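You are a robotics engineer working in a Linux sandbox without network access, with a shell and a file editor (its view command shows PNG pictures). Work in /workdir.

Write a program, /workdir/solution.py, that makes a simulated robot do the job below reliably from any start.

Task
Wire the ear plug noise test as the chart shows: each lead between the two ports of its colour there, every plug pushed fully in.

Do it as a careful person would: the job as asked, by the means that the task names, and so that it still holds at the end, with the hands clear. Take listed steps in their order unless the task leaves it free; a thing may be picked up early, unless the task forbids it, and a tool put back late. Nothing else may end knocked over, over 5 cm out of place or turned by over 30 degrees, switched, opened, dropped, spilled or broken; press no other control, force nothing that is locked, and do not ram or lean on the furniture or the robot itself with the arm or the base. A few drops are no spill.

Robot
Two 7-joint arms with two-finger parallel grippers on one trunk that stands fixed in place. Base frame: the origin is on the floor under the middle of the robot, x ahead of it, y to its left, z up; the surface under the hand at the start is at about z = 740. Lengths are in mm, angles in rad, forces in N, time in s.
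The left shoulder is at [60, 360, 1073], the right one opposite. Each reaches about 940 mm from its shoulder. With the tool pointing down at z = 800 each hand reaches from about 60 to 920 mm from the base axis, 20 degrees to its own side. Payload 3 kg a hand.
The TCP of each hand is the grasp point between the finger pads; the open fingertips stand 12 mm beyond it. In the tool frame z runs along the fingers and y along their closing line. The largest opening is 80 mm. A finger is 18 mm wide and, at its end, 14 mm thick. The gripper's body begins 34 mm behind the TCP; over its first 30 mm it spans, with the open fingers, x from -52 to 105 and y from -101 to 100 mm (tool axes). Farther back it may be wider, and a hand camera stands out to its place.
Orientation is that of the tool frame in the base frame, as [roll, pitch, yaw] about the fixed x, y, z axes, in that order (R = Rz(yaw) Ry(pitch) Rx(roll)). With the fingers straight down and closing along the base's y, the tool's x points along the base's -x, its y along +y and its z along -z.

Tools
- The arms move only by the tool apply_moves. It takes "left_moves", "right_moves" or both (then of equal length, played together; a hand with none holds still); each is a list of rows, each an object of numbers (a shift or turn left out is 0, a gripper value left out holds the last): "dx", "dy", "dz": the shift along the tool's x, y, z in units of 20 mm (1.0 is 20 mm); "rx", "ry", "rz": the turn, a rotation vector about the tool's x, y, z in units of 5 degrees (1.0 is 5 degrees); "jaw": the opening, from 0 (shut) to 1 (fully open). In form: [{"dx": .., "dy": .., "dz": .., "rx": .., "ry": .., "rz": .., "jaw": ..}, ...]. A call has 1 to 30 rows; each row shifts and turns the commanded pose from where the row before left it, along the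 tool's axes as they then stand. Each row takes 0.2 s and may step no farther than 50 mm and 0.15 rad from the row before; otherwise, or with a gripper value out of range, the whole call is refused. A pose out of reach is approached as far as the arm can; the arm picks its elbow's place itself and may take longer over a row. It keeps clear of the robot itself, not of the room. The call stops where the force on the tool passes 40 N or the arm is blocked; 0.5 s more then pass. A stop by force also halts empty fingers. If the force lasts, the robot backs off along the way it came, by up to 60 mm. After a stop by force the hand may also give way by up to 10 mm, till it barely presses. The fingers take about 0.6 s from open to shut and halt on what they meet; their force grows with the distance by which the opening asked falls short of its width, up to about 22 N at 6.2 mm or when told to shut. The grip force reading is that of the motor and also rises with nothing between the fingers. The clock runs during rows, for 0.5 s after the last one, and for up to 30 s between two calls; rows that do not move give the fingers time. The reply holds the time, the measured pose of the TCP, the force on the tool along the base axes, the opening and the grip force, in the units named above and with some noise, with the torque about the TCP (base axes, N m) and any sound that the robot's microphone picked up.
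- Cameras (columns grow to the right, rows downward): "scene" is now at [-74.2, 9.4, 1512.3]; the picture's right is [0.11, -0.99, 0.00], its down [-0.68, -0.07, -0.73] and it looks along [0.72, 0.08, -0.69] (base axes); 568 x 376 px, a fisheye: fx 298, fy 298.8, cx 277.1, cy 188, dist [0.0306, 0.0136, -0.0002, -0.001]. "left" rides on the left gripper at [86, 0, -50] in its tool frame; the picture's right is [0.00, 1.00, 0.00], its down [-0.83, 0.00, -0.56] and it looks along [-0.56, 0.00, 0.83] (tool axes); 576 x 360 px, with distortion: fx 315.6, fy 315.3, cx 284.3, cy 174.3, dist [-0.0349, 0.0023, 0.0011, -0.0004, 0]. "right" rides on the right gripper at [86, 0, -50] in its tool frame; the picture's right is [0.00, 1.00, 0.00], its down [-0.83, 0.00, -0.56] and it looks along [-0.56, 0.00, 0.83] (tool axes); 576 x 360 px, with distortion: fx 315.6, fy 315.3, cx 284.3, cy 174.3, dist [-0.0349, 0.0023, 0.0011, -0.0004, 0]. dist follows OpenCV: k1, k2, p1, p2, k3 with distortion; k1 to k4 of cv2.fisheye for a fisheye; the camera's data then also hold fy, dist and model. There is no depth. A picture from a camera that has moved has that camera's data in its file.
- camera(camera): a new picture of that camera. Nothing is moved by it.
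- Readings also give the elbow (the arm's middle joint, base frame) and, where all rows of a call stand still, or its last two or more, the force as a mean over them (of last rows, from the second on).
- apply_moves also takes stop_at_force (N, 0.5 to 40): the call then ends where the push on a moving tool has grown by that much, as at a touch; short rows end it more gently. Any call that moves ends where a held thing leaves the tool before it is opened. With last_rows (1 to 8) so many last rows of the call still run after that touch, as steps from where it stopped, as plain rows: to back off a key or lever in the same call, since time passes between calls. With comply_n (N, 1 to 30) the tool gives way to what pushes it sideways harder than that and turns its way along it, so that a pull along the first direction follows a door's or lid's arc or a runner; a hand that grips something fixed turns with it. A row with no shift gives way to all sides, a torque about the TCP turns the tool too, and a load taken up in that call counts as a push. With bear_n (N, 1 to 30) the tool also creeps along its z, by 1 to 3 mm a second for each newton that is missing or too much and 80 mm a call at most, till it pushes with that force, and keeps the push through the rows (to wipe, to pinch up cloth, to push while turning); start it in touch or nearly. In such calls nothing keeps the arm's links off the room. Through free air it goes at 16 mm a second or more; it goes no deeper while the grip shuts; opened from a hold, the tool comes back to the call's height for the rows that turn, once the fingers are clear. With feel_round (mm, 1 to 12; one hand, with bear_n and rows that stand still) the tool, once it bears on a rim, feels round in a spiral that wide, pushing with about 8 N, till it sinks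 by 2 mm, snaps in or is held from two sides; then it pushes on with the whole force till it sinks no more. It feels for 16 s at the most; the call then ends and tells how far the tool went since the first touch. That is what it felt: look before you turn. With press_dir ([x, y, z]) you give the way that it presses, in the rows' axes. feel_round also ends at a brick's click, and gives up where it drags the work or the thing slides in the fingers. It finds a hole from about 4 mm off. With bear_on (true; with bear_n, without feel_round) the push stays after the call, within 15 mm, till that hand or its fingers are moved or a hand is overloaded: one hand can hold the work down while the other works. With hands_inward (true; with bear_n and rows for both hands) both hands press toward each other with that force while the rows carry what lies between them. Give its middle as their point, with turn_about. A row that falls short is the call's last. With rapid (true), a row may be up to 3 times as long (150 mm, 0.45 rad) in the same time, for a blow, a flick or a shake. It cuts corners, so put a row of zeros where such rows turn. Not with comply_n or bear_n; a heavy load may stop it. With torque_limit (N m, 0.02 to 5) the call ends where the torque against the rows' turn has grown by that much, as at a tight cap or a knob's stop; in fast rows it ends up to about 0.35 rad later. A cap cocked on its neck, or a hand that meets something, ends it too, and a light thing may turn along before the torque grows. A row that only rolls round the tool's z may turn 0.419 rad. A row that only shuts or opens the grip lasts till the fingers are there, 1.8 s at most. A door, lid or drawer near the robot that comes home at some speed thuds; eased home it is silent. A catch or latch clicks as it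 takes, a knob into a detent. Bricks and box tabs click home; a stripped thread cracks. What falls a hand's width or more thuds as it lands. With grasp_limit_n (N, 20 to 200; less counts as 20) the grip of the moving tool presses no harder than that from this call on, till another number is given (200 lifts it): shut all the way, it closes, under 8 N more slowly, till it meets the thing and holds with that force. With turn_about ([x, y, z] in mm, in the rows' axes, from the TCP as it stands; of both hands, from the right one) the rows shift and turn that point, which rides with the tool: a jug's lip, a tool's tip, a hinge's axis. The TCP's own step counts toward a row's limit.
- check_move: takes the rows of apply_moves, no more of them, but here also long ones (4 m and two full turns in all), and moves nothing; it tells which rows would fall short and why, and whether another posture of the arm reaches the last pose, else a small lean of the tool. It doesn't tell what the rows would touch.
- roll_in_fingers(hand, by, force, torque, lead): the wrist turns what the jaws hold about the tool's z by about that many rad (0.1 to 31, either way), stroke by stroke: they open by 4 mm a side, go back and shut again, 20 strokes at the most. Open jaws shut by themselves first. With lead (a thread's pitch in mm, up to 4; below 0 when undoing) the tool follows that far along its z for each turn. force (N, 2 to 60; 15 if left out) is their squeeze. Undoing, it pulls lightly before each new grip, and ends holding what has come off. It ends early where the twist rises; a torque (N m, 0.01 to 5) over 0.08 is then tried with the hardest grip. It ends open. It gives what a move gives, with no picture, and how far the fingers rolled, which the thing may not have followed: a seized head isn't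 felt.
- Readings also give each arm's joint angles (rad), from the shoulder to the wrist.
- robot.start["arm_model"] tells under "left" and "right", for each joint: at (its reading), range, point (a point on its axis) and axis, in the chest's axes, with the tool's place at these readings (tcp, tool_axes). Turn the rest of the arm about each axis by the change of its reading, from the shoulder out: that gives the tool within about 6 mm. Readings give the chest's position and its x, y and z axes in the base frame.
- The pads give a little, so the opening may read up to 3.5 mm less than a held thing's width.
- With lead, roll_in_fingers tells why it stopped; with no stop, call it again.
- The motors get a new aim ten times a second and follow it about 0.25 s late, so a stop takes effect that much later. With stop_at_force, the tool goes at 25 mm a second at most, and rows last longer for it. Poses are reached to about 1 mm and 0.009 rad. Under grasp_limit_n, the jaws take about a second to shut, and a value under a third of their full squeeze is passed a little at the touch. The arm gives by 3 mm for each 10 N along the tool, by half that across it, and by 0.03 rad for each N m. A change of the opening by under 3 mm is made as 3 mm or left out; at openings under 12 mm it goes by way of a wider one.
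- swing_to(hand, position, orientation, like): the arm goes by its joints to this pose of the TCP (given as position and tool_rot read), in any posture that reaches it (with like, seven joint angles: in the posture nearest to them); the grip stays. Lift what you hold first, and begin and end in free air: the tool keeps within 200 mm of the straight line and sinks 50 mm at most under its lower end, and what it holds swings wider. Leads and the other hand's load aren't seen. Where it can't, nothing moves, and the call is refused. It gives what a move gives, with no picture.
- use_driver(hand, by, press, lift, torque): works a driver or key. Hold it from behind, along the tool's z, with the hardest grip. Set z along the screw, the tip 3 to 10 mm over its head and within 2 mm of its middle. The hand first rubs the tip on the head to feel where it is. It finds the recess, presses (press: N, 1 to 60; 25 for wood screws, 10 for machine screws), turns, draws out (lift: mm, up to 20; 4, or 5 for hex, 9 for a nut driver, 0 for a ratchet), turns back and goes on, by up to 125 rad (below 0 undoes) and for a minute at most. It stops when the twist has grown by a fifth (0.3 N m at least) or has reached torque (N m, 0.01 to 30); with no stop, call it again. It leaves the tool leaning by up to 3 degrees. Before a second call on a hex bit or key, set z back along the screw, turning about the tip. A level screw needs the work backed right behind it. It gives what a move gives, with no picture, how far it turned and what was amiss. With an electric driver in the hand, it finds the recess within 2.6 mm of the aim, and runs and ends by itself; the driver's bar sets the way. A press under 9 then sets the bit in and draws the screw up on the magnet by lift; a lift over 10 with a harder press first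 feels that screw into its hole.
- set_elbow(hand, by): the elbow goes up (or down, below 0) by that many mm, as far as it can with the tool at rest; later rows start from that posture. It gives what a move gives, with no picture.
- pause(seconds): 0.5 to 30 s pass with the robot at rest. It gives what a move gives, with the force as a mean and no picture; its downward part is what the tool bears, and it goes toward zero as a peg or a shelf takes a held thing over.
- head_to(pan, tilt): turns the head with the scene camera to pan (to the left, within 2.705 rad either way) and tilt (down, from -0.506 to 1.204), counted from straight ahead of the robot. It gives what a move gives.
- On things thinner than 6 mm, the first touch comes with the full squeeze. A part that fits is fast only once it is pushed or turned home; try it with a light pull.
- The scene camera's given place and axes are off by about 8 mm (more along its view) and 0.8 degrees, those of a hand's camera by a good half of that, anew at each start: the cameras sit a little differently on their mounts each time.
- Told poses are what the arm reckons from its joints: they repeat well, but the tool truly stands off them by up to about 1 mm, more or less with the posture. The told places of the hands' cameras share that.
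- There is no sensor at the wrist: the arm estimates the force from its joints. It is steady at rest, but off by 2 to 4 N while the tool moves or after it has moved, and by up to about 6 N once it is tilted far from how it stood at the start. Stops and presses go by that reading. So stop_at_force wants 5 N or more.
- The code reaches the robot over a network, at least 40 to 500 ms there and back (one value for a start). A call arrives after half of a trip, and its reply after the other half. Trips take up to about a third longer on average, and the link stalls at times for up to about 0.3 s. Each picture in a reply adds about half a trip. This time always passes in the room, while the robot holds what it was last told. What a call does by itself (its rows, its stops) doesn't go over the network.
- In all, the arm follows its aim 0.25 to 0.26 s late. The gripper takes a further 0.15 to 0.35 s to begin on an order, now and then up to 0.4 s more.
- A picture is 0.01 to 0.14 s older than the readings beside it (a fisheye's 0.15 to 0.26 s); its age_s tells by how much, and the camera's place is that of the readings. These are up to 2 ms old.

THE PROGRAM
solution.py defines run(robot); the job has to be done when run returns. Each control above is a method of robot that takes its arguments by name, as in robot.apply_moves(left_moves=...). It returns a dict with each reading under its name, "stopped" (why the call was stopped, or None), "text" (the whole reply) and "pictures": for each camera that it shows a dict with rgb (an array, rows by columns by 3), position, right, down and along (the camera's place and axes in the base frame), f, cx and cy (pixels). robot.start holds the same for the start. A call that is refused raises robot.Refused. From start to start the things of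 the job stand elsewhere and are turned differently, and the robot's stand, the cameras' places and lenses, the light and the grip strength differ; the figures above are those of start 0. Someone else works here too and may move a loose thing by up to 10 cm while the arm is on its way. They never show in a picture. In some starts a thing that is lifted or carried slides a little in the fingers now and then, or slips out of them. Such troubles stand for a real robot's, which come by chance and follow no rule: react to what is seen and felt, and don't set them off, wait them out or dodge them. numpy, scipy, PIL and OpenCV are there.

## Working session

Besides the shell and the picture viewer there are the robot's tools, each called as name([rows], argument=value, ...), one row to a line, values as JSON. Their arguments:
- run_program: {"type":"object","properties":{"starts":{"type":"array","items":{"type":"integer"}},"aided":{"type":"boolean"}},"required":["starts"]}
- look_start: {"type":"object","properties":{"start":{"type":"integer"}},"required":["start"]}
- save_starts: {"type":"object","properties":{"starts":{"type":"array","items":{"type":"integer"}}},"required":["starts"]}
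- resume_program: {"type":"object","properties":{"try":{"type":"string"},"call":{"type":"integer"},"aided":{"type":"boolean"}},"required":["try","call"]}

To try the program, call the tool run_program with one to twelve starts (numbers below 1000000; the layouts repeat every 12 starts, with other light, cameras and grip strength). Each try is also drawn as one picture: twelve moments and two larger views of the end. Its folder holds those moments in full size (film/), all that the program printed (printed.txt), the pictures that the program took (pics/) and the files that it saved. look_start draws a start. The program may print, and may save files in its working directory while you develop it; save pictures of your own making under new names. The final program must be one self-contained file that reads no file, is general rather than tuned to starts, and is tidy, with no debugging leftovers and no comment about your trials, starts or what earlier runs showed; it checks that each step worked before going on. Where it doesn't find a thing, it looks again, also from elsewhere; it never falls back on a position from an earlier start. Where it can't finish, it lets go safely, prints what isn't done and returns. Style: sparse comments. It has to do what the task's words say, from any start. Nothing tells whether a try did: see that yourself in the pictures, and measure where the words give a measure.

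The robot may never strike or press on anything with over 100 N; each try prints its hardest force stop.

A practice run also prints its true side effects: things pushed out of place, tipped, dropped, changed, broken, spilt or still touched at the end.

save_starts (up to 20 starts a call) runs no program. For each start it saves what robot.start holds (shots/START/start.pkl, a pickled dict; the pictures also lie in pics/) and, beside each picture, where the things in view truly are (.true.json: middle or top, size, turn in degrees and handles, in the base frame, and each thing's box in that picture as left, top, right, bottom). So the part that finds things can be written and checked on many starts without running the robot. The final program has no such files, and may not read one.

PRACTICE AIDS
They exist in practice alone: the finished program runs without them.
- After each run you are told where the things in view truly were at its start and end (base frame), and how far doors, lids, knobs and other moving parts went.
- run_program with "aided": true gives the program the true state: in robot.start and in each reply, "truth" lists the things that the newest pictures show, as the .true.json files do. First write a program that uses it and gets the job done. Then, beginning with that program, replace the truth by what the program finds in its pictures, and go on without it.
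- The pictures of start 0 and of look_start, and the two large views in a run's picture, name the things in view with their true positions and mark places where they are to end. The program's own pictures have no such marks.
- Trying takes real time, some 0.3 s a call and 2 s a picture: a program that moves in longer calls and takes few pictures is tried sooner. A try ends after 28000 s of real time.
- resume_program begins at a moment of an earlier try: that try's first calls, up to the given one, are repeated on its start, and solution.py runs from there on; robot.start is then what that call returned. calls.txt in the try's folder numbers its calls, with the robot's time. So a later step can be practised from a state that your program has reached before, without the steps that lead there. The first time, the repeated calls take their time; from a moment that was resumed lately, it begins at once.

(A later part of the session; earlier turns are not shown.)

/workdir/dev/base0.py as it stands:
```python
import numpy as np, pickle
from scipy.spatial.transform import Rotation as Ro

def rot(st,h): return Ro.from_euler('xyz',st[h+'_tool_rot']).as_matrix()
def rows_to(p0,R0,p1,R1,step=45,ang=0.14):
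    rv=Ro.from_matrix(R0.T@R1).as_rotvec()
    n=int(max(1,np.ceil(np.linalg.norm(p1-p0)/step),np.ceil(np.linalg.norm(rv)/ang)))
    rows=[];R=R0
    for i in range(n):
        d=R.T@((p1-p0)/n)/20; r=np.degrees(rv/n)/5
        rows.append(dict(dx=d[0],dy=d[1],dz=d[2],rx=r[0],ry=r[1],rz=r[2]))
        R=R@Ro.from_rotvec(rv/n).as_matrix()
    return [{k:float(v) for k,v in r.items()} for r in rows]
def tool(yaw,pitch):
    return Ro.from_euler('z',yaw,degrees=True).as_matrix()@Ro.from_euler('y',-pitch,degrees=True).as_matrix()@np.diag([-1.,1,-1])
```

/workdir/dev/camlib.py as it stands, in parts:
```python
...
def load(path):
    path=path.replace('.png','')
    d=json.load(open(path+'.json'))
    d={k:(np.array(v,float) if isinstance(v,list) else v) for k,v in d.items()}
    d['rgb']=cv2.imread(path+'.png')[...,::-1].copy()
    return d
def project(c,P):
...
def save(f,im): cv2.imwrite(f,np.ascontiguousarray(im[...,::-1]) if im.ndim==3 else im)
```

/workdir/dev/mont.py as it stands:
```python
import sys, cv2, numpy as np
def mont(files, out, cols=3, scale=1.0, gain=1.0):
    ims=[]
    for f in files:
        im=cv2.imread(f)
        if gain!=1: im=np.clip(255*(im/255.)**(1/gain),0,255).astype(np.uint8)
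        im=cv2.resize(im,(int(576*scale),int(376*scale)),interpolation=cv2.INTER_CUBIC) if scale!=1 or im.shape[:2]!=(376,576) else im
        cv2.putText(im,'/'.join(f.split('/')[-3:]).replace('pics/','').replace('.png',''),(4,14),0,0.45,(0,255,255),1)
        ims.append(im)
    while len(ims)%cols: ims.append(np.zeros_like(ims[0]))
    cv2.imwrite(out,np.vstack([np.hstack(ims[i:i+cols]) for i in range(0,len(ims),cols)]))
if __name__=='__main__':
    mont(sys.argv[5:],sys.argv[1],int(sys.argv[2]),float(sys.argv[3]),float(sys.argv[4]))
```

View /workdir/dev/m1.png

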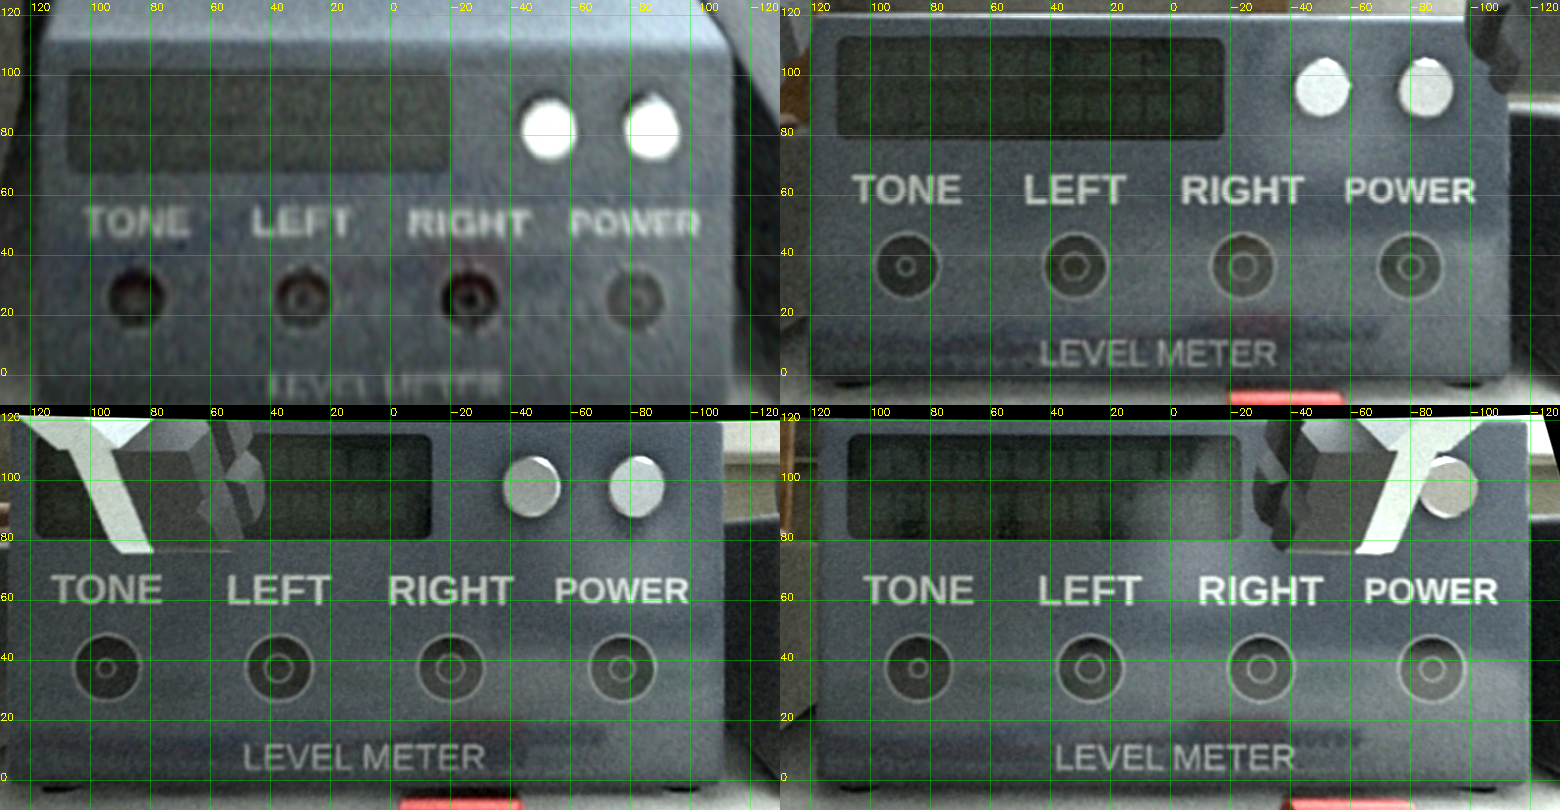

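```bash
cd /workdir; cat > dev/kin.py <<'E'
import numpy as np, pickle
from scipy.spatial.transform import Rotation as Ro
def skew(a): return np.array([[0,-a[2],a[1]],[a[2],0,-a[0]],[-a[1],a[0],0.]])
class Arm:
    def __init__(s,st,h):
        m=st['arm_model'][h]
        C=np.array(st['chest axes'],float).T; c=np.array(st['chest position'],float)
        s.at=np.array(m['at']); s.rng=np.array(m['range'])
        s.pt=np.array(m['point'])@C.T+c; ax=np.array(m['axis'])@C.T; s.ax=ax/np.linalg.norm(ax,axis=1)[:,None]
        s.tcp=C@np.array(m['tcp'])+c; s.R=Ro.from_matrix(C@np.array(m['tool_axes']).T).as_matrix()
        s.K=[skew(a) for a in s.ax]; s.K2=[k@k for k in s.K]
    def fk(s,q):
        R=np.eye(3); t=np.zeros(3); P=np.empty((7,3)); A=np.empty((7,3))
        for i in range(7):
            P[i]=R@s.pt[i]+t; A[i]=R@s.ax[i]
            d=q[i]-s.at[i]; R=R@(np.eye(3)+np.sin(d)*s.K[i]+(1-np.cos(d))*s.K2[i]); t=P[i]-R@s.pt[i]
        return R@s.tcp+t,R@s.R,P,A
    def ik(s,p,R,q,it=60,margin=0.03):
        q=np.array(q,float); lo,hi=s.rng[:,0]+margin,s.rng[:,1]-margin
        for _ in range(it):
            pp,RR,P,A=s.fk(q)
            e=np.r_[(p-pp)/300,Ro.from_matrix(R@RR.T).as_rotvec()]
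            if np.abs(e).max()<1e-3: return q
            J=np.vstack([np.cross(A,pp-P).T/300,A.T])
            free=np.ones(7)
            for _ in range(3):
                Jf=J*free; dq=Jf.T@np.linalg.solve(Jf@Jf.T+1e-3*np.eye(6),e)
                bad=((q<=lo)&(dq<0))|((q>=hi)&(dq>0))
                if not bad.any(): break
                free[bad]=0
            q=np.clip(q+dq*min(1,0.4/np.abs(dq).max()),lo,hi)
        return None
def toolB(head,th):
    a=np.radians(head); t=np.radians(th); h=np.array([np.cos(a),np.sin(a),0]); up=np.array([0,0,1.])
    x=np.cos(t)*h+np.sin(t)*up; z=np.sin(t)*h-np.cos(t)*up
    return np.column_stack([x,np.cross(z,x),z])
E
python3 - <<'E'
import sys; sys.path.insert(0,'dev')
from kin import *
np.set_printoptions(precision=2,suppress=True,linewidth=150)
st=pickle.load(open('shots/0/start.pkl','rb'))
A=Arm(st,'left'); rg=np.random.default_rng(0)
print(A.fk([0.475, 0.744, -0.539, 1.826, 1.499, 0.7, -1.897])[0])
for name,p,h in [('near',[400,30,755],-135),('batt',[450,-60,786],-45),('meter',[580,60,786],-45),('spk',[830,300,786],-45),('far',[780,380,755],45),('far2',[900,300,755],45)]:
    sols=[]
    for k in range(150):
        q=A.ik(np.array(p,float),toolB(h,48),rg.uniform(A.rng[:,0],A.rng[:,1]))
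        if q is not None:
            if q[1]<0 and abs(q[0])>1.7: continue
            sols.append(np.r_[q,A.fk(q)[2][3]])
    sols=np.array(sols); print(name,len(sols))
    if len(sols):
        sols=sols[np.argsort(sols[:,4])]
        print(sols[np.linspace(0,len(sols)-1,12).astype(int)])
E
```

```text
[743.52 338.71 830.36]
near 47
[[  -0.89    1.7     1.16    2.2    -1.08    0.97    1.8   312.94  553.13 1000.22]
 [  -0.74    1.38    1.06    2.25   -0.72    0.72    1.59  342.46  522.29 1093.43]
 [  -0.62    1.18    0.99    2.28   -0.39    0.61    1.37  351.    484.57 1152.51]
 [  -0.38    0.9     0.85    2.29    0.21    0.58    0.95  343.87  408.09 1226.65]
 [  -0.13    0.73    0.65    2.26    0.61    0.67    0.68  324.24  344.35 1263.88]
 [   0.2     0.63    0.35    2.23    0.88    0.81    0.51  297.96  284.13 1283.06]
 [   1.06    0.69   -0.52    2.18    1.31    1.22    0.31  220.89  157.64 1272.27]
 [   1.31    0.82   -0.78    2.17    1.45    1.41    0.29  186.58  114.01 1246.29]
 [   1.4     0.9    -0.89    2.17    1.52    1.5     0.28  169.3    94.58 1228.49]
 [   1.53    1.05   -1.03    2.17    1.64    1.66    0.28  142.18   67.85 1193.36]
 [  -1.36   -1.63    1.82    2.21    2.08    2.19    0.41   71.82   36.02 1033.51]
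 [   1.8     1.7    -1.34    2.21    2.14    2.24    0.44   66.91   38.86 1013.94]]
batt 51
[[   0.15    0.67    0.6     2.17   -2.83    0.46   -0.64  299.61  277.59 1278.68]
 [   0.1     0.69    0.64    2.17   -2.82    0.47   -0.69  305.59  286.1  1274.81]
 [  -0.15    0.84    0.85    2.2    -2.74    0.54   -0.97  337.35  338.4  1243.62]
 [  -0.69    1.7     1.19    2.31   -2.72    0.94   -1.92  346.66  499.27 1002.4 ]
 [  -0.69    1.68    1.19    2.31   -2.71    0.94   -1.9   348.85  497.69 1008.52]
 [  -0.93   -1.39    2.01    2.25    2.67    0.73    1.69  -68.65   60.53 1095.08]
 [  -0.79   -1.7     1.96    2.29    2.69    0.87    2.   -103.36   86.12 1001.89]
 [   2.05    1.13   -1.04    2.22    2.7     0.6     1.39  -17.82   58.19 1170.63]
 [   1.81    0.86   -0.86    2.18    2.8     0.48    1.     54.32   78.2  1237.88]
 [   1.78    0.83   -0.83    2.17    2.81    0.47    0.95   63.49   82.08 1244.37]
 [  -1.38   -0.82    2.33    2.17    2.82    0.47    0.92   68.64   84.32 1247.78]
 [  -1.41   -0.8     2.35    2.17    2.83    0.46    0.89   74.76   87.16 1251.78]]
meter 53
[[  -0.52    1.03    0.9     2.     -2.82    0.26   -1.3   349.89  452.97 1190.6 ]
 [  -0.56    1.07    0.93    2.01   -2.78    0.28   -1.39  349.92  464.9  1180.03]
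 [  -0.91    1.61    1.16    2.12   -2.51    0.58   -2.21  313.24  560.85 1027.21]
 [  -0.95    1.7     1.18    2.14   -2.5     0.63   -2.3   302.74  566.39 1001.87]
 [   1.52    0.96   -0.95    2.18    2.52    0.79    1.09  140.58   76.6  1213.65]
 [   0.7     0.6    -0.17    2.07    2.57    0.43    0.45  256.88  211.75 1286.98]
 [   0.54    0.6    -0.01    2.06    2.61    0.39    0.34  271.44  234.29 1287.5 ]
 [   0.26    0.62    0.25    2.03    2.7     0.32    0.1   295.77  276.16 1282.51]
 [   1.92    1.7    -1.24    2.26    2.73    1.17    1.71   28.43   41.85 1006.16]
 [  -1.23   -1.7     1.9     2.26    2.73    1.17    1.71   28.41   41.87 1006.02]
 [   0.12    0.65    0.38    2.01    2.77    0.28   -0.05  307.37  298.75 1276.87]
 [   0.02    0.68    0.47    2.      2.83    0.26   -0.17  315.77  316.67 1271.01]]
spk 44
[[  -0.89    1.7     1.23    1.45   -1.31    0.41   -3.59  314.66  552.73 1005.38]
 [  -0.89    1.69    1.22    1.45   -1.3     0.41   -3.6   315.16  552.53 1006.7 ]
 [  -0.87    1.64    1.17    1.46   -1.22    0.36   -3.62  319.25  550.82 1018.76]
 [  -0.66    1.28    0.85    1.57   -0.17    0.11    2.04  348.75  507.02 1112.21]
 [  -0.62    1.23    0.82    1.57    0.09    0.11    1.85  352.89  493.9  1126.01]
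 [  -0.47    1.11    0.68    1.53    0.69    0.17    1.42  361.43  453.93 1155.62]
 [  -0.24    1.01    0.39    1.47    1.15    0.33    1.19  366.38  404.02 1176.42]
 [  -0.14    0.98    0.25    1.45    1.29    0.4     1.14  366.99  383.   1181.31]
 [   0.07    0.97   -0.03    1.44    1.52    0.55    1.11  366.3   342.7  1184.25]
 [   0.45    1.07   -0.57    1.46    1.87    0.83    1.15  358.92  266.2  1164.37]
 [   0.67    1.25   -0.92    1.48    2.11    1.04    1.24  348.23  216.25 1125.67]
 [   0.88    1.7    -1.37    1.54    2.55    1.36    1.49  320.35  171.31 1016.75]]
far 39
[[  -0.92    1.7     1.31    1.72   -2.59    1.45   -1.36  310.4   560.22 1011.5 ]
 [  -0.91    1.66    1.28    1.72   -2.55    1.43   -1.33  313.87  558.98 1022.75]
 [  -0.73    1.29    0.99    1.67   -2.23    1.18   -1.12  340.77  520.54 1116.93]
 [  -0.53    1.08    0.71    1.65   -2.03    0.98   -1.    353.05  470.29 1165.03]
 [  -0.09    0.92    0.14    1.62   -1.71    0.64   -0.9   360.4   374.74 1199.65]
 [   0.39    0.98   -0.47    1.63   -1.29    0.31   -0.93  354.56  277.75 1186.88]
 [   0.47    1.02   -0.57    1.64   -1.18    0.25   -0.97  351.93  260.28 1179.47]
 [   0.53    1.05   -0.63    1.65   -1.09    0.2    -1.01  349.76  248.54 1173.6 ]
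 [   0.6     1.09   -0.72    1.67   -0.94    0.15   -1.1   345.97  231.69 1163.92]
 [   0.8     1.27   -0.87    1.76    0.05    0.03   -1.84  325.32  174.9  1116.22]
 [   0.97    1.51   -0.99    1.66    1.03    0.18   -2.55  297.67  137.59 1048.58]
 [   1.06    1.7    -1.15    1.62    1.37    0.35   -2.69  276.05  126.54  999.58]]
far2 32
[[  -0.33    1.7     1.28    0.9    -2.38    1.21   -1.48  378.98  387.01 1009.31]
 [  -0.33    1.7     1.28    0.9    -2.38    1.21   -1.48  378.98  386.98 1009.3 ]
 [  -0.33    1.7     1.28    0.9    -2.37    1.21   -1.48  379.02  386.74 1009.43]
 [  -0.25    1.55    0.97    0.87   -2.08    1.09   -1.4   383.69  373.56 1033.42]
 [  -0.19    1.47    0.78    0.86   -1.89    1.02   -1.37  385.12  362.75 1044.61]
 [  -0.06    1.39    0.45    0.85   -1.59    0.89   -1.36  385.54  342.92 1057.3 ]
 [  -0.01    1.37    0.34    0.85   -1.48    0.85   -1.36  385.25  335.97 1060.85]
 [   0.3     1.35   -0.31    0.9    -0.79    0.61   -1.47  378.26  288.16 1065.27]
 [   0.34    1.36   -0.39    0.91   -0.67    0.58   -1.51  376.39  280.52 1063.22]
 [   0.53    1.47   -0.75    0.94   -0.12    0.51   -1.72  365.17  247.75 1044.79]
 [   0.68    1.7    -1.17    0.91    0.61    0.57   -2.03  348.6   225.65 1000.89]
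 [   0.68    1.7    -1.17    0.91    0.62    0.57   -2.03  348.49  225.39 1000.94]]/workdir/dev/kin.py:31: RuntimeWarning: divide by zero encountered in scalar divide
  q=np.clip(q+dq*min(1,0.4/np.abs(dq).max()),lo,hi)
```

```bash
cd /workdir; cp dev/base0.py solution.py; cat >> solution.py <<'E'
def run(robot):
    st=robot.start
    u=np.array([1,1,0])/2**.5; n=np.array([-1,1,0])/2**.5
    def show(h,tag=''):
        print(tag,h,st['clock'],st[h+'_position'],st[h+'_tool_rot'],'F',st[h+'_contact_force'],'op',st[h+'_opening'],st[h+'_grip_force'],'q',st[h+'_joint angles'],st['stopped'],[k for k in st if not k.startswith(('left_','right_')) and k not in('clock','text','pictures','stopped','truth','chest position','chest axes','head pan, tilt')])
    def go(h,p,R,**kw):
        nonlocal st
        rows=rows_to(np.array(st[h+'_position']),rot(st,h),np.array(p,float),R,**{k:kw.pop(k) for k in ['step'] if k in kw})
        for i in range(0,len(rows),30):
            st=robot.apply_moves(**{h+'_moves':rows[i:i+30]},**kw)
        show(h,'go %s'%np.round(p,1))
    def mv(rows,**kw):
        nonlocal st
        st=robot.apply_moves(left_moves=rows,**kw); show('left',str(rows[0]))
    go('right',[350,-420,1150],tool(0,0))
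    m=np.array([638,6,0.])
    def P(a,b,z): return m+a*u+b*n+[0,0,z]
    go('left',P(50,250,1000),tool(-45,30))
    for i in range(2): mv([dict(dx=0.)])
    st=robot.pause(seconds=1); show('left')
    for i in range(3): mv([dict(dz=0.025)])
    for i in range(2): mv([dict(dy=2.0)])
    for i in range(2): mv([dict(dy=-2.0)])
    st=robot.pause(seconds=1); show('left')
    for a,b,z,yaw,pit in [(27,85,815,-45,35),(27,85,850,-45,20),(75,85,815,-60,35),(-80,85,850,-45,20),(-175,85,815,-45,35),(-175,85,850,-45,20),(180,85,815,-45,35),(200,85,850,-45,20),(345,85,815,-45,35),(345,85,850,-45,20)]:
        go('left',P(a,b,z),tool(yaw,pit)); robot.camera(camera='left')
    go('left',P(-150,130,870),tool(0,20)); robot.camera(camera='left')
E
```

```text
(no output)
```

run_program(starts=[0])

```text
start 0: the program ran to its end; ended at 46 s after 35 calls; force stops 0; side effects: none; picture: runs/006_start0/film.png
truly, at the start (base frame, mm): yellow lead middle [608.0, 286.0, 743.0]; yellow plug middle [785.0, 436.0, 746.0], turned -47.0 degrees; yellow plug middle [431.0, 136.0, 746.0], turned 126.0 degrees; blue lead middle [584.0, 114.0, 743.0]; blue plug middle [767.0, 268.0, 747.0], turned 130.0 degrees; blue plug middle [404.0, -45.0, 747.0], turned -49.0 degrees; red lead middle [714.0, 208.0, 743.0]; red plug middle [885.0, 376.0, 747.0], turned 134.0 degrees; red plug middle [542.0, 40.0, 747.0], turned -45.0 degrees; green lead middle [569.0, 220.0, 743.0]; green plug middle [738.0, 377.0, 746.0], turned -47.0 degrees; green plug middle [400.0, 65.0, 746.0], turned 132.0 degrees; battery pack middle [511.0, -115.0, 784.0], turned -138.0 degrees; level meter middle [638.0, 6.0, 799.0], turned -135.0 degrees; wiring chart middle [771.0, -34.0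, 934.0], turned -136.0 degrees
truly, at the end (base frame, mm): yellow lead middle [608.0, 286.0, 743.0]; yellow plug middle [431.0, 136.0, 746.0], turned 126.0 degrees; blue lead middle [584.0, 114.0, 743.0]; blue plug middle [767.0, 268.0, 747.0], turned 130.0 degrees; blue plug middle [404.0, -45.0, 747.0], turned -49.0 degrees; red lead middle [714.0, 208.0, 743.0]; red plug middle [885.0, 376.0, 747.0], turned 134.0 degrees; red plug middle [542.0, 40.0, 747.0], turned -45.0 degrees; green lead middle [569.0, 220.0, 743.0]; green plug middle [738.0, 377.0, 746.0], turned -47.0 degrees; green plug middle [400.0, 65.0, 746.0], turned 132.0 degrees; battery pack middle [511.0, -115.0, 784.0], turned -138.0 degrees; level meter middle [638.0, 6.0, 799.0], turned -135.0 degrees; wiring chart middle [771.0, -34.0, 934.0], turned -136.0 degrees; test ear block middle [788.0, 146.0, 787.0], turned -135.0 degrees
] [3.14, 0.523, 2.358] F [1.8, 1.5, 0.4] op 79.9 0.1 q [0.672, -0.304, -0.351, 2.747, 0.541, 0.243, -0.967] None []
go [597.   85.2 815. ] left 20.7 [596.3, 85.9, 815.9] [3.138, 0.609, 2.353] F [2.5, 1.1, -0.8] op 79.9 0.0 q [1.016, 0.606, -0.48, 2.089, 1.957, 0.342, -1.965] None ["left joints allow a turn about the tool's z of"]
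go [597.   85.2 850. ] left 23.5 [596.8, 84.2, 848.6] [-3.138, 0.35, 2.358] F [0.1, -0.7, -0.6] op 79.9 0.2 q [1.15, 0.56, -0.628, 2.136, 1.155, 0.401, -1.187] None ["left joints allow a turn about the tool's z of"]
go [630.9 119.1 815. ] left 25.5 [631.6, 118.6, 816.3] [-3.138, 0.612, 2.089] F [2.7, -0.7, 0.6] op 79.9 0.2 q [0.805, 0.607, -0.424, 2.046, 1.653, 0.539, -2.044] None ["left joints allow a turn about the tool's z of"]
go [521.3   9.5 850. ] left 27.7 [521.7, 10.1, 849.0] [3.14, 0.349, 2.365] F [1.5, 0.4, -0.8] op 79.9 0.1 q [1.306, 0.49, -0.56, 2.236, 1.087, 0.257, -0.963] None ["left joints allow a turn about the tool's z of"]
go [454.2 -57.6 815. ] left 29.9 [454.9, -58.1, 814.9] [3.138, 0.609, 2.351] F [1.7, 1.9, 1.4] op 79.9 0.0 q [1.449, 0.616, -0.504, 2.086, 2.32, 0.133, -1.972] None ["left joints allow a turn about the tool's z of"]
go [454.2 -57.6 850. ] left 32.4 [453.1, -58.5, 849.7] [-3.141, 0.351, 2.355] F [0.2, 0.4, 1.0] op 79.9 0.0 q [1.328, 0.438, -0.403, 2.295, 0.817, 0.134, -0.593] None ["left joints allow a turn about the tool's z of"]
go [705.2 193.4 815. ] left 35.4 [705.1, 194.1, 815.5] [-3.14, 0.611, 2.355] F [1.9, 1.1, -0.1] op 79.9 0.1 q [0.286, 0.654, 0.007, 1.901, 1.442, 0.276, -1.857] None ["left joints allow a turn about the tool's z of"]
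go [719.3 207.5 850. ] left 37.3 [718.9, 207.5, 849.6] [-3.14, 0.349, 2.358] F [0.2, 0.5, 1.0] op 79.9 0.1 q [0.522, 0.627, -0.309, 1.88, 0.82, 0.475, -1.192] None ["left joints allow a turn about the tool's z of"]
go [821.8 310.1 815. ] left 39.6 [821.4, 310.8, 815.2] [-3.141, 0.612, 2.356] F [1.2, 3.3, -0.9] op 79.9 0.0 q [0.138, 0.883, -0.119, 1.508, 1.121, 0.529, -1.637] None ["left joints allow a turn about the tool's z of"]
go [821.8 310.1 850. ] left 41.5 [822.0, 310.1, 850.0] [-3.141, 0.347, 2.36] F [0.6, 1.8, -0.6] op 79.9 0.0 q [0.309, 0.873, -0.351, 1.443, 0.773, 0.719, -1.227] None ["left joints allow a turn about the tool's z of"]
go [440.   -8.1 870. ] left 45.3 [440.5, -7.2, 868.5] [3.14, 0.358, -3.138] F [3.6, 0.9, -1.1] op 79.9 0.0 q [1.963, 0.557, -1.035, 2.421, 0.637, 0.276, 0.447] None ["left joints allow a turn about the tool's z of"]
```

```bash
cd /workdir; head -16 runs/006_start0/printed.txt | cut -c1-170; f=$(ls runs/006_start0/pics/*_left.png | tail -11); python3 dev/mont.py dev/m1.png 3 1.1 1.5 $f
```

```text
go [ 350 -420 1150] right 2.4 [349.7, -420.8, 1149.6] [3.138, 0.002, 3.142] F [1.7, -1.4, 0.5] op 79.9 0.0 q [0.131, -0.887, -0.25, 2.597, -0.192, 1.419, 0.0] None ["righ
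go [ 496.6  218.1 1000. ] left 4.7 [497.1, 219.0, 1000.5] [3.142, 0.525, 2.358] F [1.8, 0.0, 0.0] op 79.9 0.0 q [0.667, -0.311, -0.349, 2.745, 0.538, 0.25, -0.969] None [
{'dx': 0.0} left 5.7 [497.2, 218.6, 1000.4] [3.14, 0.524, 2.358] F [1.7, 1.1, -1.3] op 79.9 0.1 q [0.663, -0.309, -0.344, 2.747, 0.534, 0.248, -0.963] None ["left joints 
{'dx': 0.0} left 6.8 [497.2, 218.6, 1000.3] [3.14, 0.524, 2.358] F [1.5, 1.0, -1.3] op 79.9 0.1 q [0.663, -0.309, -0.344, 2.747, 0.534, 0.248, -0.963] None ["left joints 
 left 8.6 [497.2, 218.5, 1000.3] [3.14, 0.524, 2.358] F [1.6, 1.1, -1.2] op 79.9 0.0 q [0.663, -0.309, -0.344, 2.747, 0.534, 0.248, -0.963] None []
{'dz': 0.025} left 9.7 [496.9, 218.5, 999.2] [3.14, 0.524, 2.358] F [2.7, 0.3, 0.5] op 79.9 0.0 q [0.667, -0.307, -0.346, 2.747, 0.538, 0.244, -0.967] None ["left joints 
{'dz': 0.025} left 10.7 [497.0, 218.5, 999.3] [3.14, 0.524, 2.358] F [3.0, 0.1, 0.4] op 79.9 0.2 q [0.667, -0.307, -0.346, 2.747, 0.538, 0.244, -0.967] None ["left joints
{'dz': 0.025} left 11.8 [497.0, 218.5, 998.8] [3.14, 0.524, 2.358] F [2.8, 0.6, 0.1] op 79.9 0.0 q [0.67, -0.305, -0.347, 2.747, 0.541, 0.243, -0.969] None ["left joints 
{'dy': 2.0} left 12.9 [525.1, 246.2, 998.6] [-3.141, 0.524, 2.358] F [1.6, 1.2, -0.5] op 79.9 0.0 q [0.691, -0.248, -0.452, 2.669, 0.586, 0.293, -1.087] None ["left joint
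{'dy': 2.0} left 13.9 [553.3, 275.2, 999.2] [3.141, 0.524, 2.356] F [2.3, -1.5, 1.4] op 79.9 0.0 q [0.7, -0.183, -0.538, 2.583, 0.641, 0.353, -1.201] None ["left joints a
{'dy': -2.0} left 15.0 [525.9, 247.1, 998.9] [3.136, 0.524, 2.36] F [3.0, 2.0, 0.2] op 79.9 0.0 q [0.686, -0.25, -0.447, 2.67, 0.581, 0.286, -1.08] None ["left joints all
{'dy': -2.0} left 16.1 [497.3, 218.0, 998.7] [3.138, 0.524, 2.36] F [1.8, 1.1, 1.2] op 79.9 0.0 q [0.668, -0.304, -0.346, 2.747, 0.536, 0.239, -0.962] None ["left joints 
 left 17.9 [497.2, 218.3, 998.6] [3.14, 0.523, 2.358] F [1.8, 1.5, 0.4] op 79.9 0.1 q [0.672, -0.304, -0.351, 2.747, 0.541, 0.243, -0.967] None []
go [597.   85.2 815. ] left 20.7 [596.3, 85.9, 815.9] [3.138, 0.609, 2.353] F [2.5, 1.1, -0.8] op 79.9 0.0 q [1.016, 0.606, -0.48, 2.089, 1.957, 0.342, -1.965] None ["lef
go [597.   85.2 850. ] left 23.5 [596.8, 84.2, 848.6] [-3.138, 0.35, 2.358] F [0.1, -0.7, -0.6] op 79.9 0.2 q [1.15, 0.56, -0.628, 2.136, 1.155, 0.401, -1.187] None ["lef
go [630.9 119.1 815. ] left 25.5 [631.6, 118.6, 816.3] [-3.138, 0.612, 2.089] F [2.7, -0.7, 0.6] op 79.9 0.2 q [0.805, 0.607, -0.424, 2.046, 1.653, 0.539, -2.044] None ["
```

View /workdir/dev/m1.png

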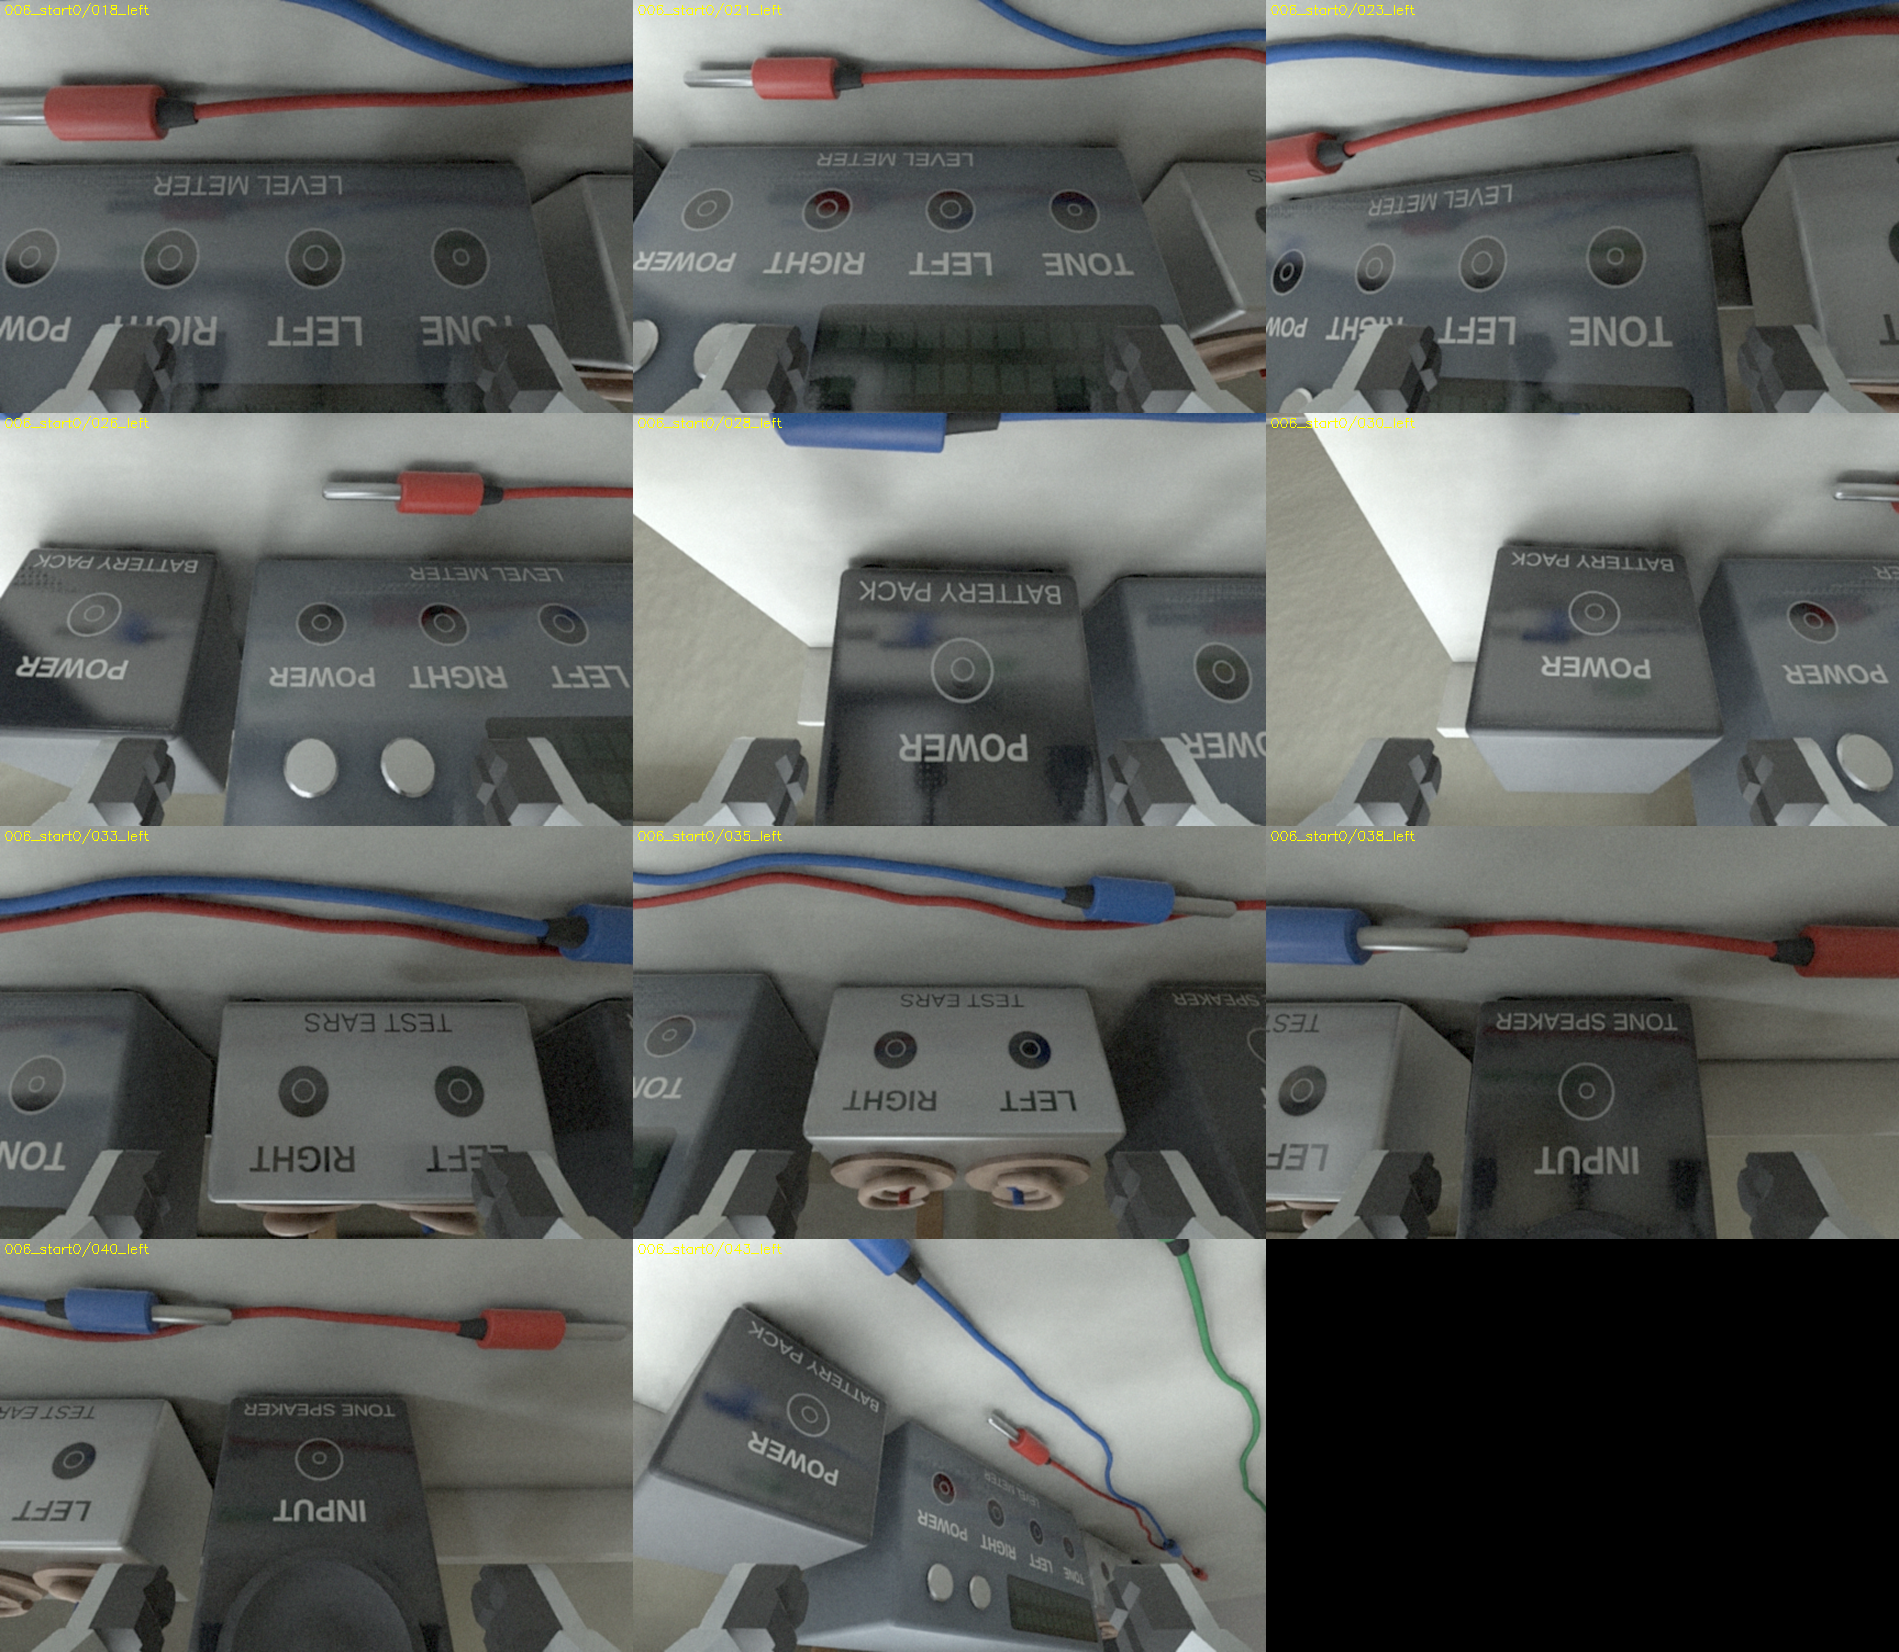

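```bash
cd /workdir; cat >> dev/camlib.py <<'E'
def ray(c,uv):
    K=np.array([[c['f'],0,c['cx']],[0,c['fy'],c['cy']],[0,0,1]])
    uv=np.asarray(uv,float).reshape(-1,1,2)
    xy=(cv2.fisheye.undistortPoints(uv,K,c['dist']) if c['model']=='fisheye' else cv2.undistortPoints(uv,K,c['dist']))[:,0]
    d=xy[:,:1]*c['right']+xy[:,1:]*c['down']+c['along']
    return d/np.linalg.norm(d,axis=1)[:,None]
def triang(obs):
    A=np.zeros((3,3)); b=np.zeros(3)
    for c,uv in obs:
        d=ray(c,uv)[0]; M=np.eye(3)-np.outer(d,d); A+=M; b+=M@c['position']
    X=np.linalg.solve(A,b)
    return X,[np.round(project(c,X)-uv,1) for c,uv in obs]
E
python3 - <<'E'
import sys; sys.path.insert(0,'dev')
from camlib import *
L=lambda k:load('runs/006_start0/pics/%03d_left'%k)
def px(x,y,col,row): return np.array([(x-633*col)/1.099,(y-413*row)/1.1472])
print(triang([(L(26),px(93,613,0,1)),(L(28),px(962,669,1,1)),(L(30),px(1594,612,2,1)),(L(43),px(808,1413,1,3))]))
print(triang([(L(18),px(315,257,0,0)),(L(21),px(950,209,1,0)),(L(23),px(1482,263,2,0)),(L(26),px(563,623,0,1)),(L(43),px(1036,1531,1,3))]))
E
```

```text
(array([472.32204049, -70.22150892, 780.90394001]), [array([ 3.7, -0.2]), array([-6.8, -0.3]), array([-6.4, -0.5]), array([7.8, 4.5])])
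(array([617.75673795,  68.10789851, 781.19358848]), [array([1.9, 0.7]), array([ 1.1, -1.1]), array([-0.5, -0.2]), array([-6.5, -1.5]), array([1.4, 1.9])])
```

```bash
cd /workdir; cat >> dev/camlib.py <<'E'
from scipy.spatial.transform import Rotation as Ro
def fixcam(c,x):
    R=np.column_stack([c['right'],c['down'],c['along']]); d=dict(c)
    d['position']=c['position']+R@x[:3]; R=R@Ro.from_rotvec(x[3:6]).as_matrix()
    d['right'],d['down'],d['along']=R.T
    return d
E
cat > dev/ba0.py <<'E'
import sys; sys.path.insert(0,'dev')
from camlib import *
from scipy.optimize import least_squares
np.set_printoptions(precision=2,suppress=True,linewidth=150)
ks=[18,21,23,26,28,30,33,35,38,40,43]
C={k:load('runs/006_start0/pics/%03d_left'%k) for k in ks}
def px(x,y): return np.array([(x%633+.5)/1.099-.5,(y%413+.5)/1.1472-.5])
O={'bat':{26:(93,613),28:(962,669),30:(1594,612),43:(808,1413)},
'mp':{18:(31,257),21:(707,208),23:(1286,271),26:(321,622),28:(1223,671),30:(1813,620),43:(943,1487)},
'mr':{18:(170,257),21:(827,208),23:(1375,267),26:(443,622),43:(995,1512)},
'ml':{18:(315,257),21:(950,209),23:(1482,263),26:(563,623),43:(1036,1531)},
'mt':{18:(461,257),21:(1075,209),23:(1615,256),33:(36,1083),35:(669,1035)},
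'er':{33:(303,1090),35:(895,1048)},'el':{33:(459,1091),35:(1030,1048),38:(1302,1090),40:(73,1460)},'sp':{38:(1586,1090),40:(319,1458)}}
names=list(O)
X0=np.array([triang([(C[k],px(*v)) for k,v in O[n].items()])[0] for n in names])
def res(x):
    CC={k:fixcam(C[k],x[:6]) for k in ks}
    r=[project(CC[k],x[6+3*i:9+3*i])-px(*v) for i,n in enumerate(names) for k,v in O[n].items()]
    return np.r_[np.concatenate(r),x[:3]/5,x[3:6]/0.01]
s=least_squares(res,np.r_[np.zeros(6),X0.ravel()])
print(s.x[:3],np.degrees(s.x[3:6]),np.std(s.fun)); X=s.x[6:].reshape(-1,3)
u=np.array([1,1,0])/2**.5; n=np.array([-1,1,0])/2**.5
for nm,p in zip(names,X): print(nm,p,(p-[638,6,0])@u,(p-[638,6,0])@n)
np.save('dev/cal0.npy',s.x[:6])
E
python3 dev/ba0.py
```

```text
[-2.77  1.71 10.57] [-0.59 -0.26 -0.03] 0.47083379733210007
bat [475.13 -74.45 781.27] -172.04634601325108 58.2799020796462
mp [545.72 -12.61 781.06] -78.4097009990518 52.086920696786635
mr [582.74  23.52 780.71] -26.6893602655299 51.46348772487073
ml [619.51  60.53 780.97] 25.48435023394188 51.63948478930659
mt [656.1   97.92 781.08] 77.7908597374419 52.197089620329685
er [731.94 158.99 780.89] 174.60653101738822 41.75035502318179
el [774.35 201.65 781.24] 234.75855374853205 41.92760460776085
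sp [851.8  281.17 781.14] 345.7545294306617 43.39164803186111
```

```bash
cd /workdir; cp dev/base0.py dev/base1.py; cat >> dev/base1.py <<'E'
u=np.array([1,1,0])/2**.5; n=np.array([-1,1,0])/2**.5; up=np.array([0,0,1.])
def hd(a): return np.array([np.cos(np.radians(a)),np.sin(np.radians(a)),0])
class B:
    def __init__(s,robot):
        s.r=robot; s.st=robot.start; s.cmd={h:(np.array(s.st[h+'_position']),rot(s.st,h)) for h in('left','right')}
    def show(s,h,tag=''):
        st=s.st
        print(tag,h,st['clock'],st[h+'_position'],st[h+'_tool_rot'],'F',st[h+'_contact_force'],'op',st[h+'_opening'],st[h+'_grip_force'],st['stopped'],{k:st[k] for k in st if not k.startswith(('left_','right_','left joints','right joints')) and k not in('clock','text','pictures','stopped','truth','chest position','chest axes','head pan, tilt')})
    def go(s,h,p,R,step=45,jaw=None,**kw):
        p=np.array(p,float); rows=rows_to(*s.cmd[h],p,R,step)
        if jaw is not None: rows[0]['jaw']=jaw
        for i in range(0,len(rows),30):
            s.st=s.r.apply_moves(**{h+'_moves':rows[i:i+30]},**kw)
        s.cmd[h]=(p,R)
        if s.st['stopped']: s.cmd[h]=(np.array(s.st[h+'_position']),R)
        s.show(h,'go %s'%np.round(p,1))
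    def mv(s,rows,**kw):
        s.st=s.r.apply_moves(left_moves=rows,**kw); s.show('left',str(rows[0]))
    def pic(s,*c):
        for k in c: s.r.camera(camera=k)
E
cp dev/base1.py solution.py; cat >> solution.py <<'E'
def run(robot):
    b=B(robot); TH=31
    b.go('right',[330,-200,830],tool(42,40))
    c=np.array([400,65,755.5]); a=-138; g=c-11*hd(a)
    b.go('left',g+60*up-20*hd(a),tool(a,TH),jaw=0.4); b.pic('left')
    b.go('left',g,tool(a,TH),step=10,stop_at_force=8); b.pic('left','right')
    b.mv([dict(jaw=0.)]); b.pic('left','right')
    b.go('left',g+50*up,tool(a,TH)); b.pic('left')
    port=np.array([475.1,-74.5,781.]); a=-48
    t=port+9.5*up-hd(a)*36
    b.go('left',t-40*hd(a)+30*up,tool(a,TH)); b.pic('left','right')
    b.go('left',t-6*hd(a),tool(a,TH)); b.pic('left','right')
    for d in [-1,2,4,6,8,10,12,14]:
        b.go('left',t+d*hd(a),tool(a,TH),stop_at_force=15); b.pic('right')
    b.mv([dict(jaw=0.35)]); b.pic('left','right')
    b.go('left',t-20*hd(a)+60*up,tool(a,TH)); b.pic('left','right')
E
```

```text
(no output)
```

run_program(starts=[0])

```text
start 0: the program ran to its end; ended at 43 s after 39 calls; force stops 0; side effects: none; picture: runs/007_start0/film.png
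truly, at the start (base frame, mm): yellow lead middle [608.0, 286.0, 743.0]; yellow plug middle [785.0, 436.0, 746.0], turned -47.0 degrees; yellow plug middle [431.0, 136.0, 746.0], turned 126.0 degrees; blue lead middle [584.0, 114.0, 743.0]; blue plug middle [767.0, 268.0, 747.0], turned 130.0 degrees; blue plug middle [404.0, -45.0, 747.0], turned -49.0 degrees; red lead middle [714.0, 208.0, 743.0]; red plug middle [885.0, 376.0, 747.0], turned 134.0 degrees; red plug middle [542.0, 40.0, 747.0], turned -45.0 degrees; green lead middle [569.0, 220.0, 743.0]; green plug middle [738.0, 377.0, 746.0], turned -47.0 degrees; green plug middle [400.0, 65.0, 746.0], turned 132.0 degrees; battery pack middle [511.0, -115.0, 784.0], turned -138.0 degrees; level meter middle [638.0, 6.0, 799.0], turned -135.0 degrees; wiring chart middle [771.0, -34.0, 934.0], turned -136.0 degrees
truly, at the end (base frame, mm): yellow lead middle [608.0, 286.0, 743.0]; yellow plug middle [785.0, 436.0, 746.0], turned -47.0 degrees; yellow plug middle [431.0, 136.0, 746.0], turned 126.0 degrees; blue lead middle [584.0, 114.0, 743.0]; blue plug middle [767.0, 268.0, 747.0], turned 130.0 degrees; blue plug middle [404.0, -45.0, 747.0], turned -49.0 degrees; red plug middle [542.0, 40.0, 747.0], turned -45.0 degrees; green lead middle [507.0, 131.0, 751.0]; green plug middle [655.0, 301.0, 746.0], turned -53.0 degrees; green plug middle [467.0, -63.0, 781.0], turned -119.0 degrees; battery pack middle [513.0, -116.0, 784.0], turned -139.0 degrees; level meter middle [638.0, 6.0, 799.0], turned -135.0 degrees; wiring chart middle [771.0, -34.0, 934.0], turned -136.0 degrees
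go [ 330. -200.  830.] right 4.8 [329.6, -200.2, 829.9] [3.138, 0.698, -2.409] F [2.1, -3.0, 0.5] op 79.9 0.2 None {}
go [423.   85.7 815.5] left 9.3 [423.8, 86.2, 815.1] [-3.135, 0.541, 0.737] F [0.9, 1.5, 1.9] op 32.0 0.1 None {}
go [408.2  72.4 755.5] left 13.2 [408.8, 72.6, 755.3] [-3.136, 0.541, 0.74] F [-0.9, -1.5, 3.1] op 32.0 0.0 None {}
{'jaw': 0.0} left 15.7 [408.8, 72.7, 755.2] [-3.135, 0.541, 0.742] F [-0.7, -1.1, 2.6] op 10.9 21.9 None {}
go [408.2  72.4 805.5] left 18.0 [408.7, 73.1, 805.1] [-3.136, 0.539, 0.733] F [0.2, -0.4, -0.7] op 10.9 21.8 None {}
go [424.2 -18.  820.5] left 21.8 [425.0, -17.7, 819.9] [3.138, 0.543, 2.302] F [1.7, 1.3, -1.8] op 10.9 22.3 None {}
go [447.  -43.3 790.5] left 24.2 [447.2, -43.2, 790.3] [3.14, 0.539, 2.304] F [1.2, 2.0, -0.8] op 10.9 22.3 None {}
go [450.3 -47.  790.5] left 26.2 [451.4, -46.0, 790.5] [3.138, 0.539, 2.304] F [-0.9, 3.5, 0.9] op 10.9 21.9 None {}
go [452.3 -49.2 790.5] left 27.8 [451.7, -47.6, 790.4] [3.138, 0.536, 2.304] F [-2.8, 5.0, 1.8] op 11.2 22.0 None {}
go [453.7 -50.7 790.5] left 29.5 [452.3, -48.6, 790.6] [3.14, 0.536, 2.304] F [-5.5, 6.8, 1.4] op 11.2 22.0 None {}
go [455.  -52.2 790.5] left 31.0 [453.1, -49.5, 790.4] [3.14, 0.536, 2.304] F [-6.4, 7.5, 1.0] op 10.9 21.9 None {}
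go [456.4 -53.7 790.5] left 32.6 [453.7, -50.3, 790.6] [3.138, 0.532, 2.304] F [-9.0, 10.6, 1.6] op 10.9 21.4 None {}
go [457.7 -55.2 790.5] left 34.2 [455.6, -51.7, 790.7] [3.138, 0.532, 2.304] F [-9.2, 11.4, 2.7] op 10.9 21.8 None {}
go [459.  -56.7 790.5] left 35.8 [456.8, -53.2, 790.5] [3.138, 0.534, 2.306] F [-5.8, 10.1, 1.4] op 10.9 22.3 None {}
go [460.4 -58.2 790.5] left 37.4 [458.6, -55.0, 790.5] [3.138, 0.534, 2.304] F [-6.1, 9.8, 2.1] op 10.9 22.3 None {'heard': 'snap'}
{'jaw': 0.35} left 39.8 [458.5, -55.0, 790.5] [3.138, 0.534, 2.304] F [-0.5, 3.1, 1.0] op 27.9 0.2 None {}
go [437.6 -32.9 850.5] left 42.1 [438.2, -32.6, 850.6] [-3.138, 0.543, 2.307] F [3.0, -0.2, -1.7] op 27.9 0.0 None {}
```

```bash
cd /workdir; f=$(ls runs/007_start0/pics/*_left.png | tail -8); python3 dev/mont.py dev/m1.png 3 1.0 1.3 $f;  f=$(ls runs/007_start0/pics/*_right.png | tail -12 | sed -n '1p;2p;3p;7p;10p;12p'); python3 dev/mont.py dev/m2.png 3 1.1 1.3 $f
```

```text
(no output)
```

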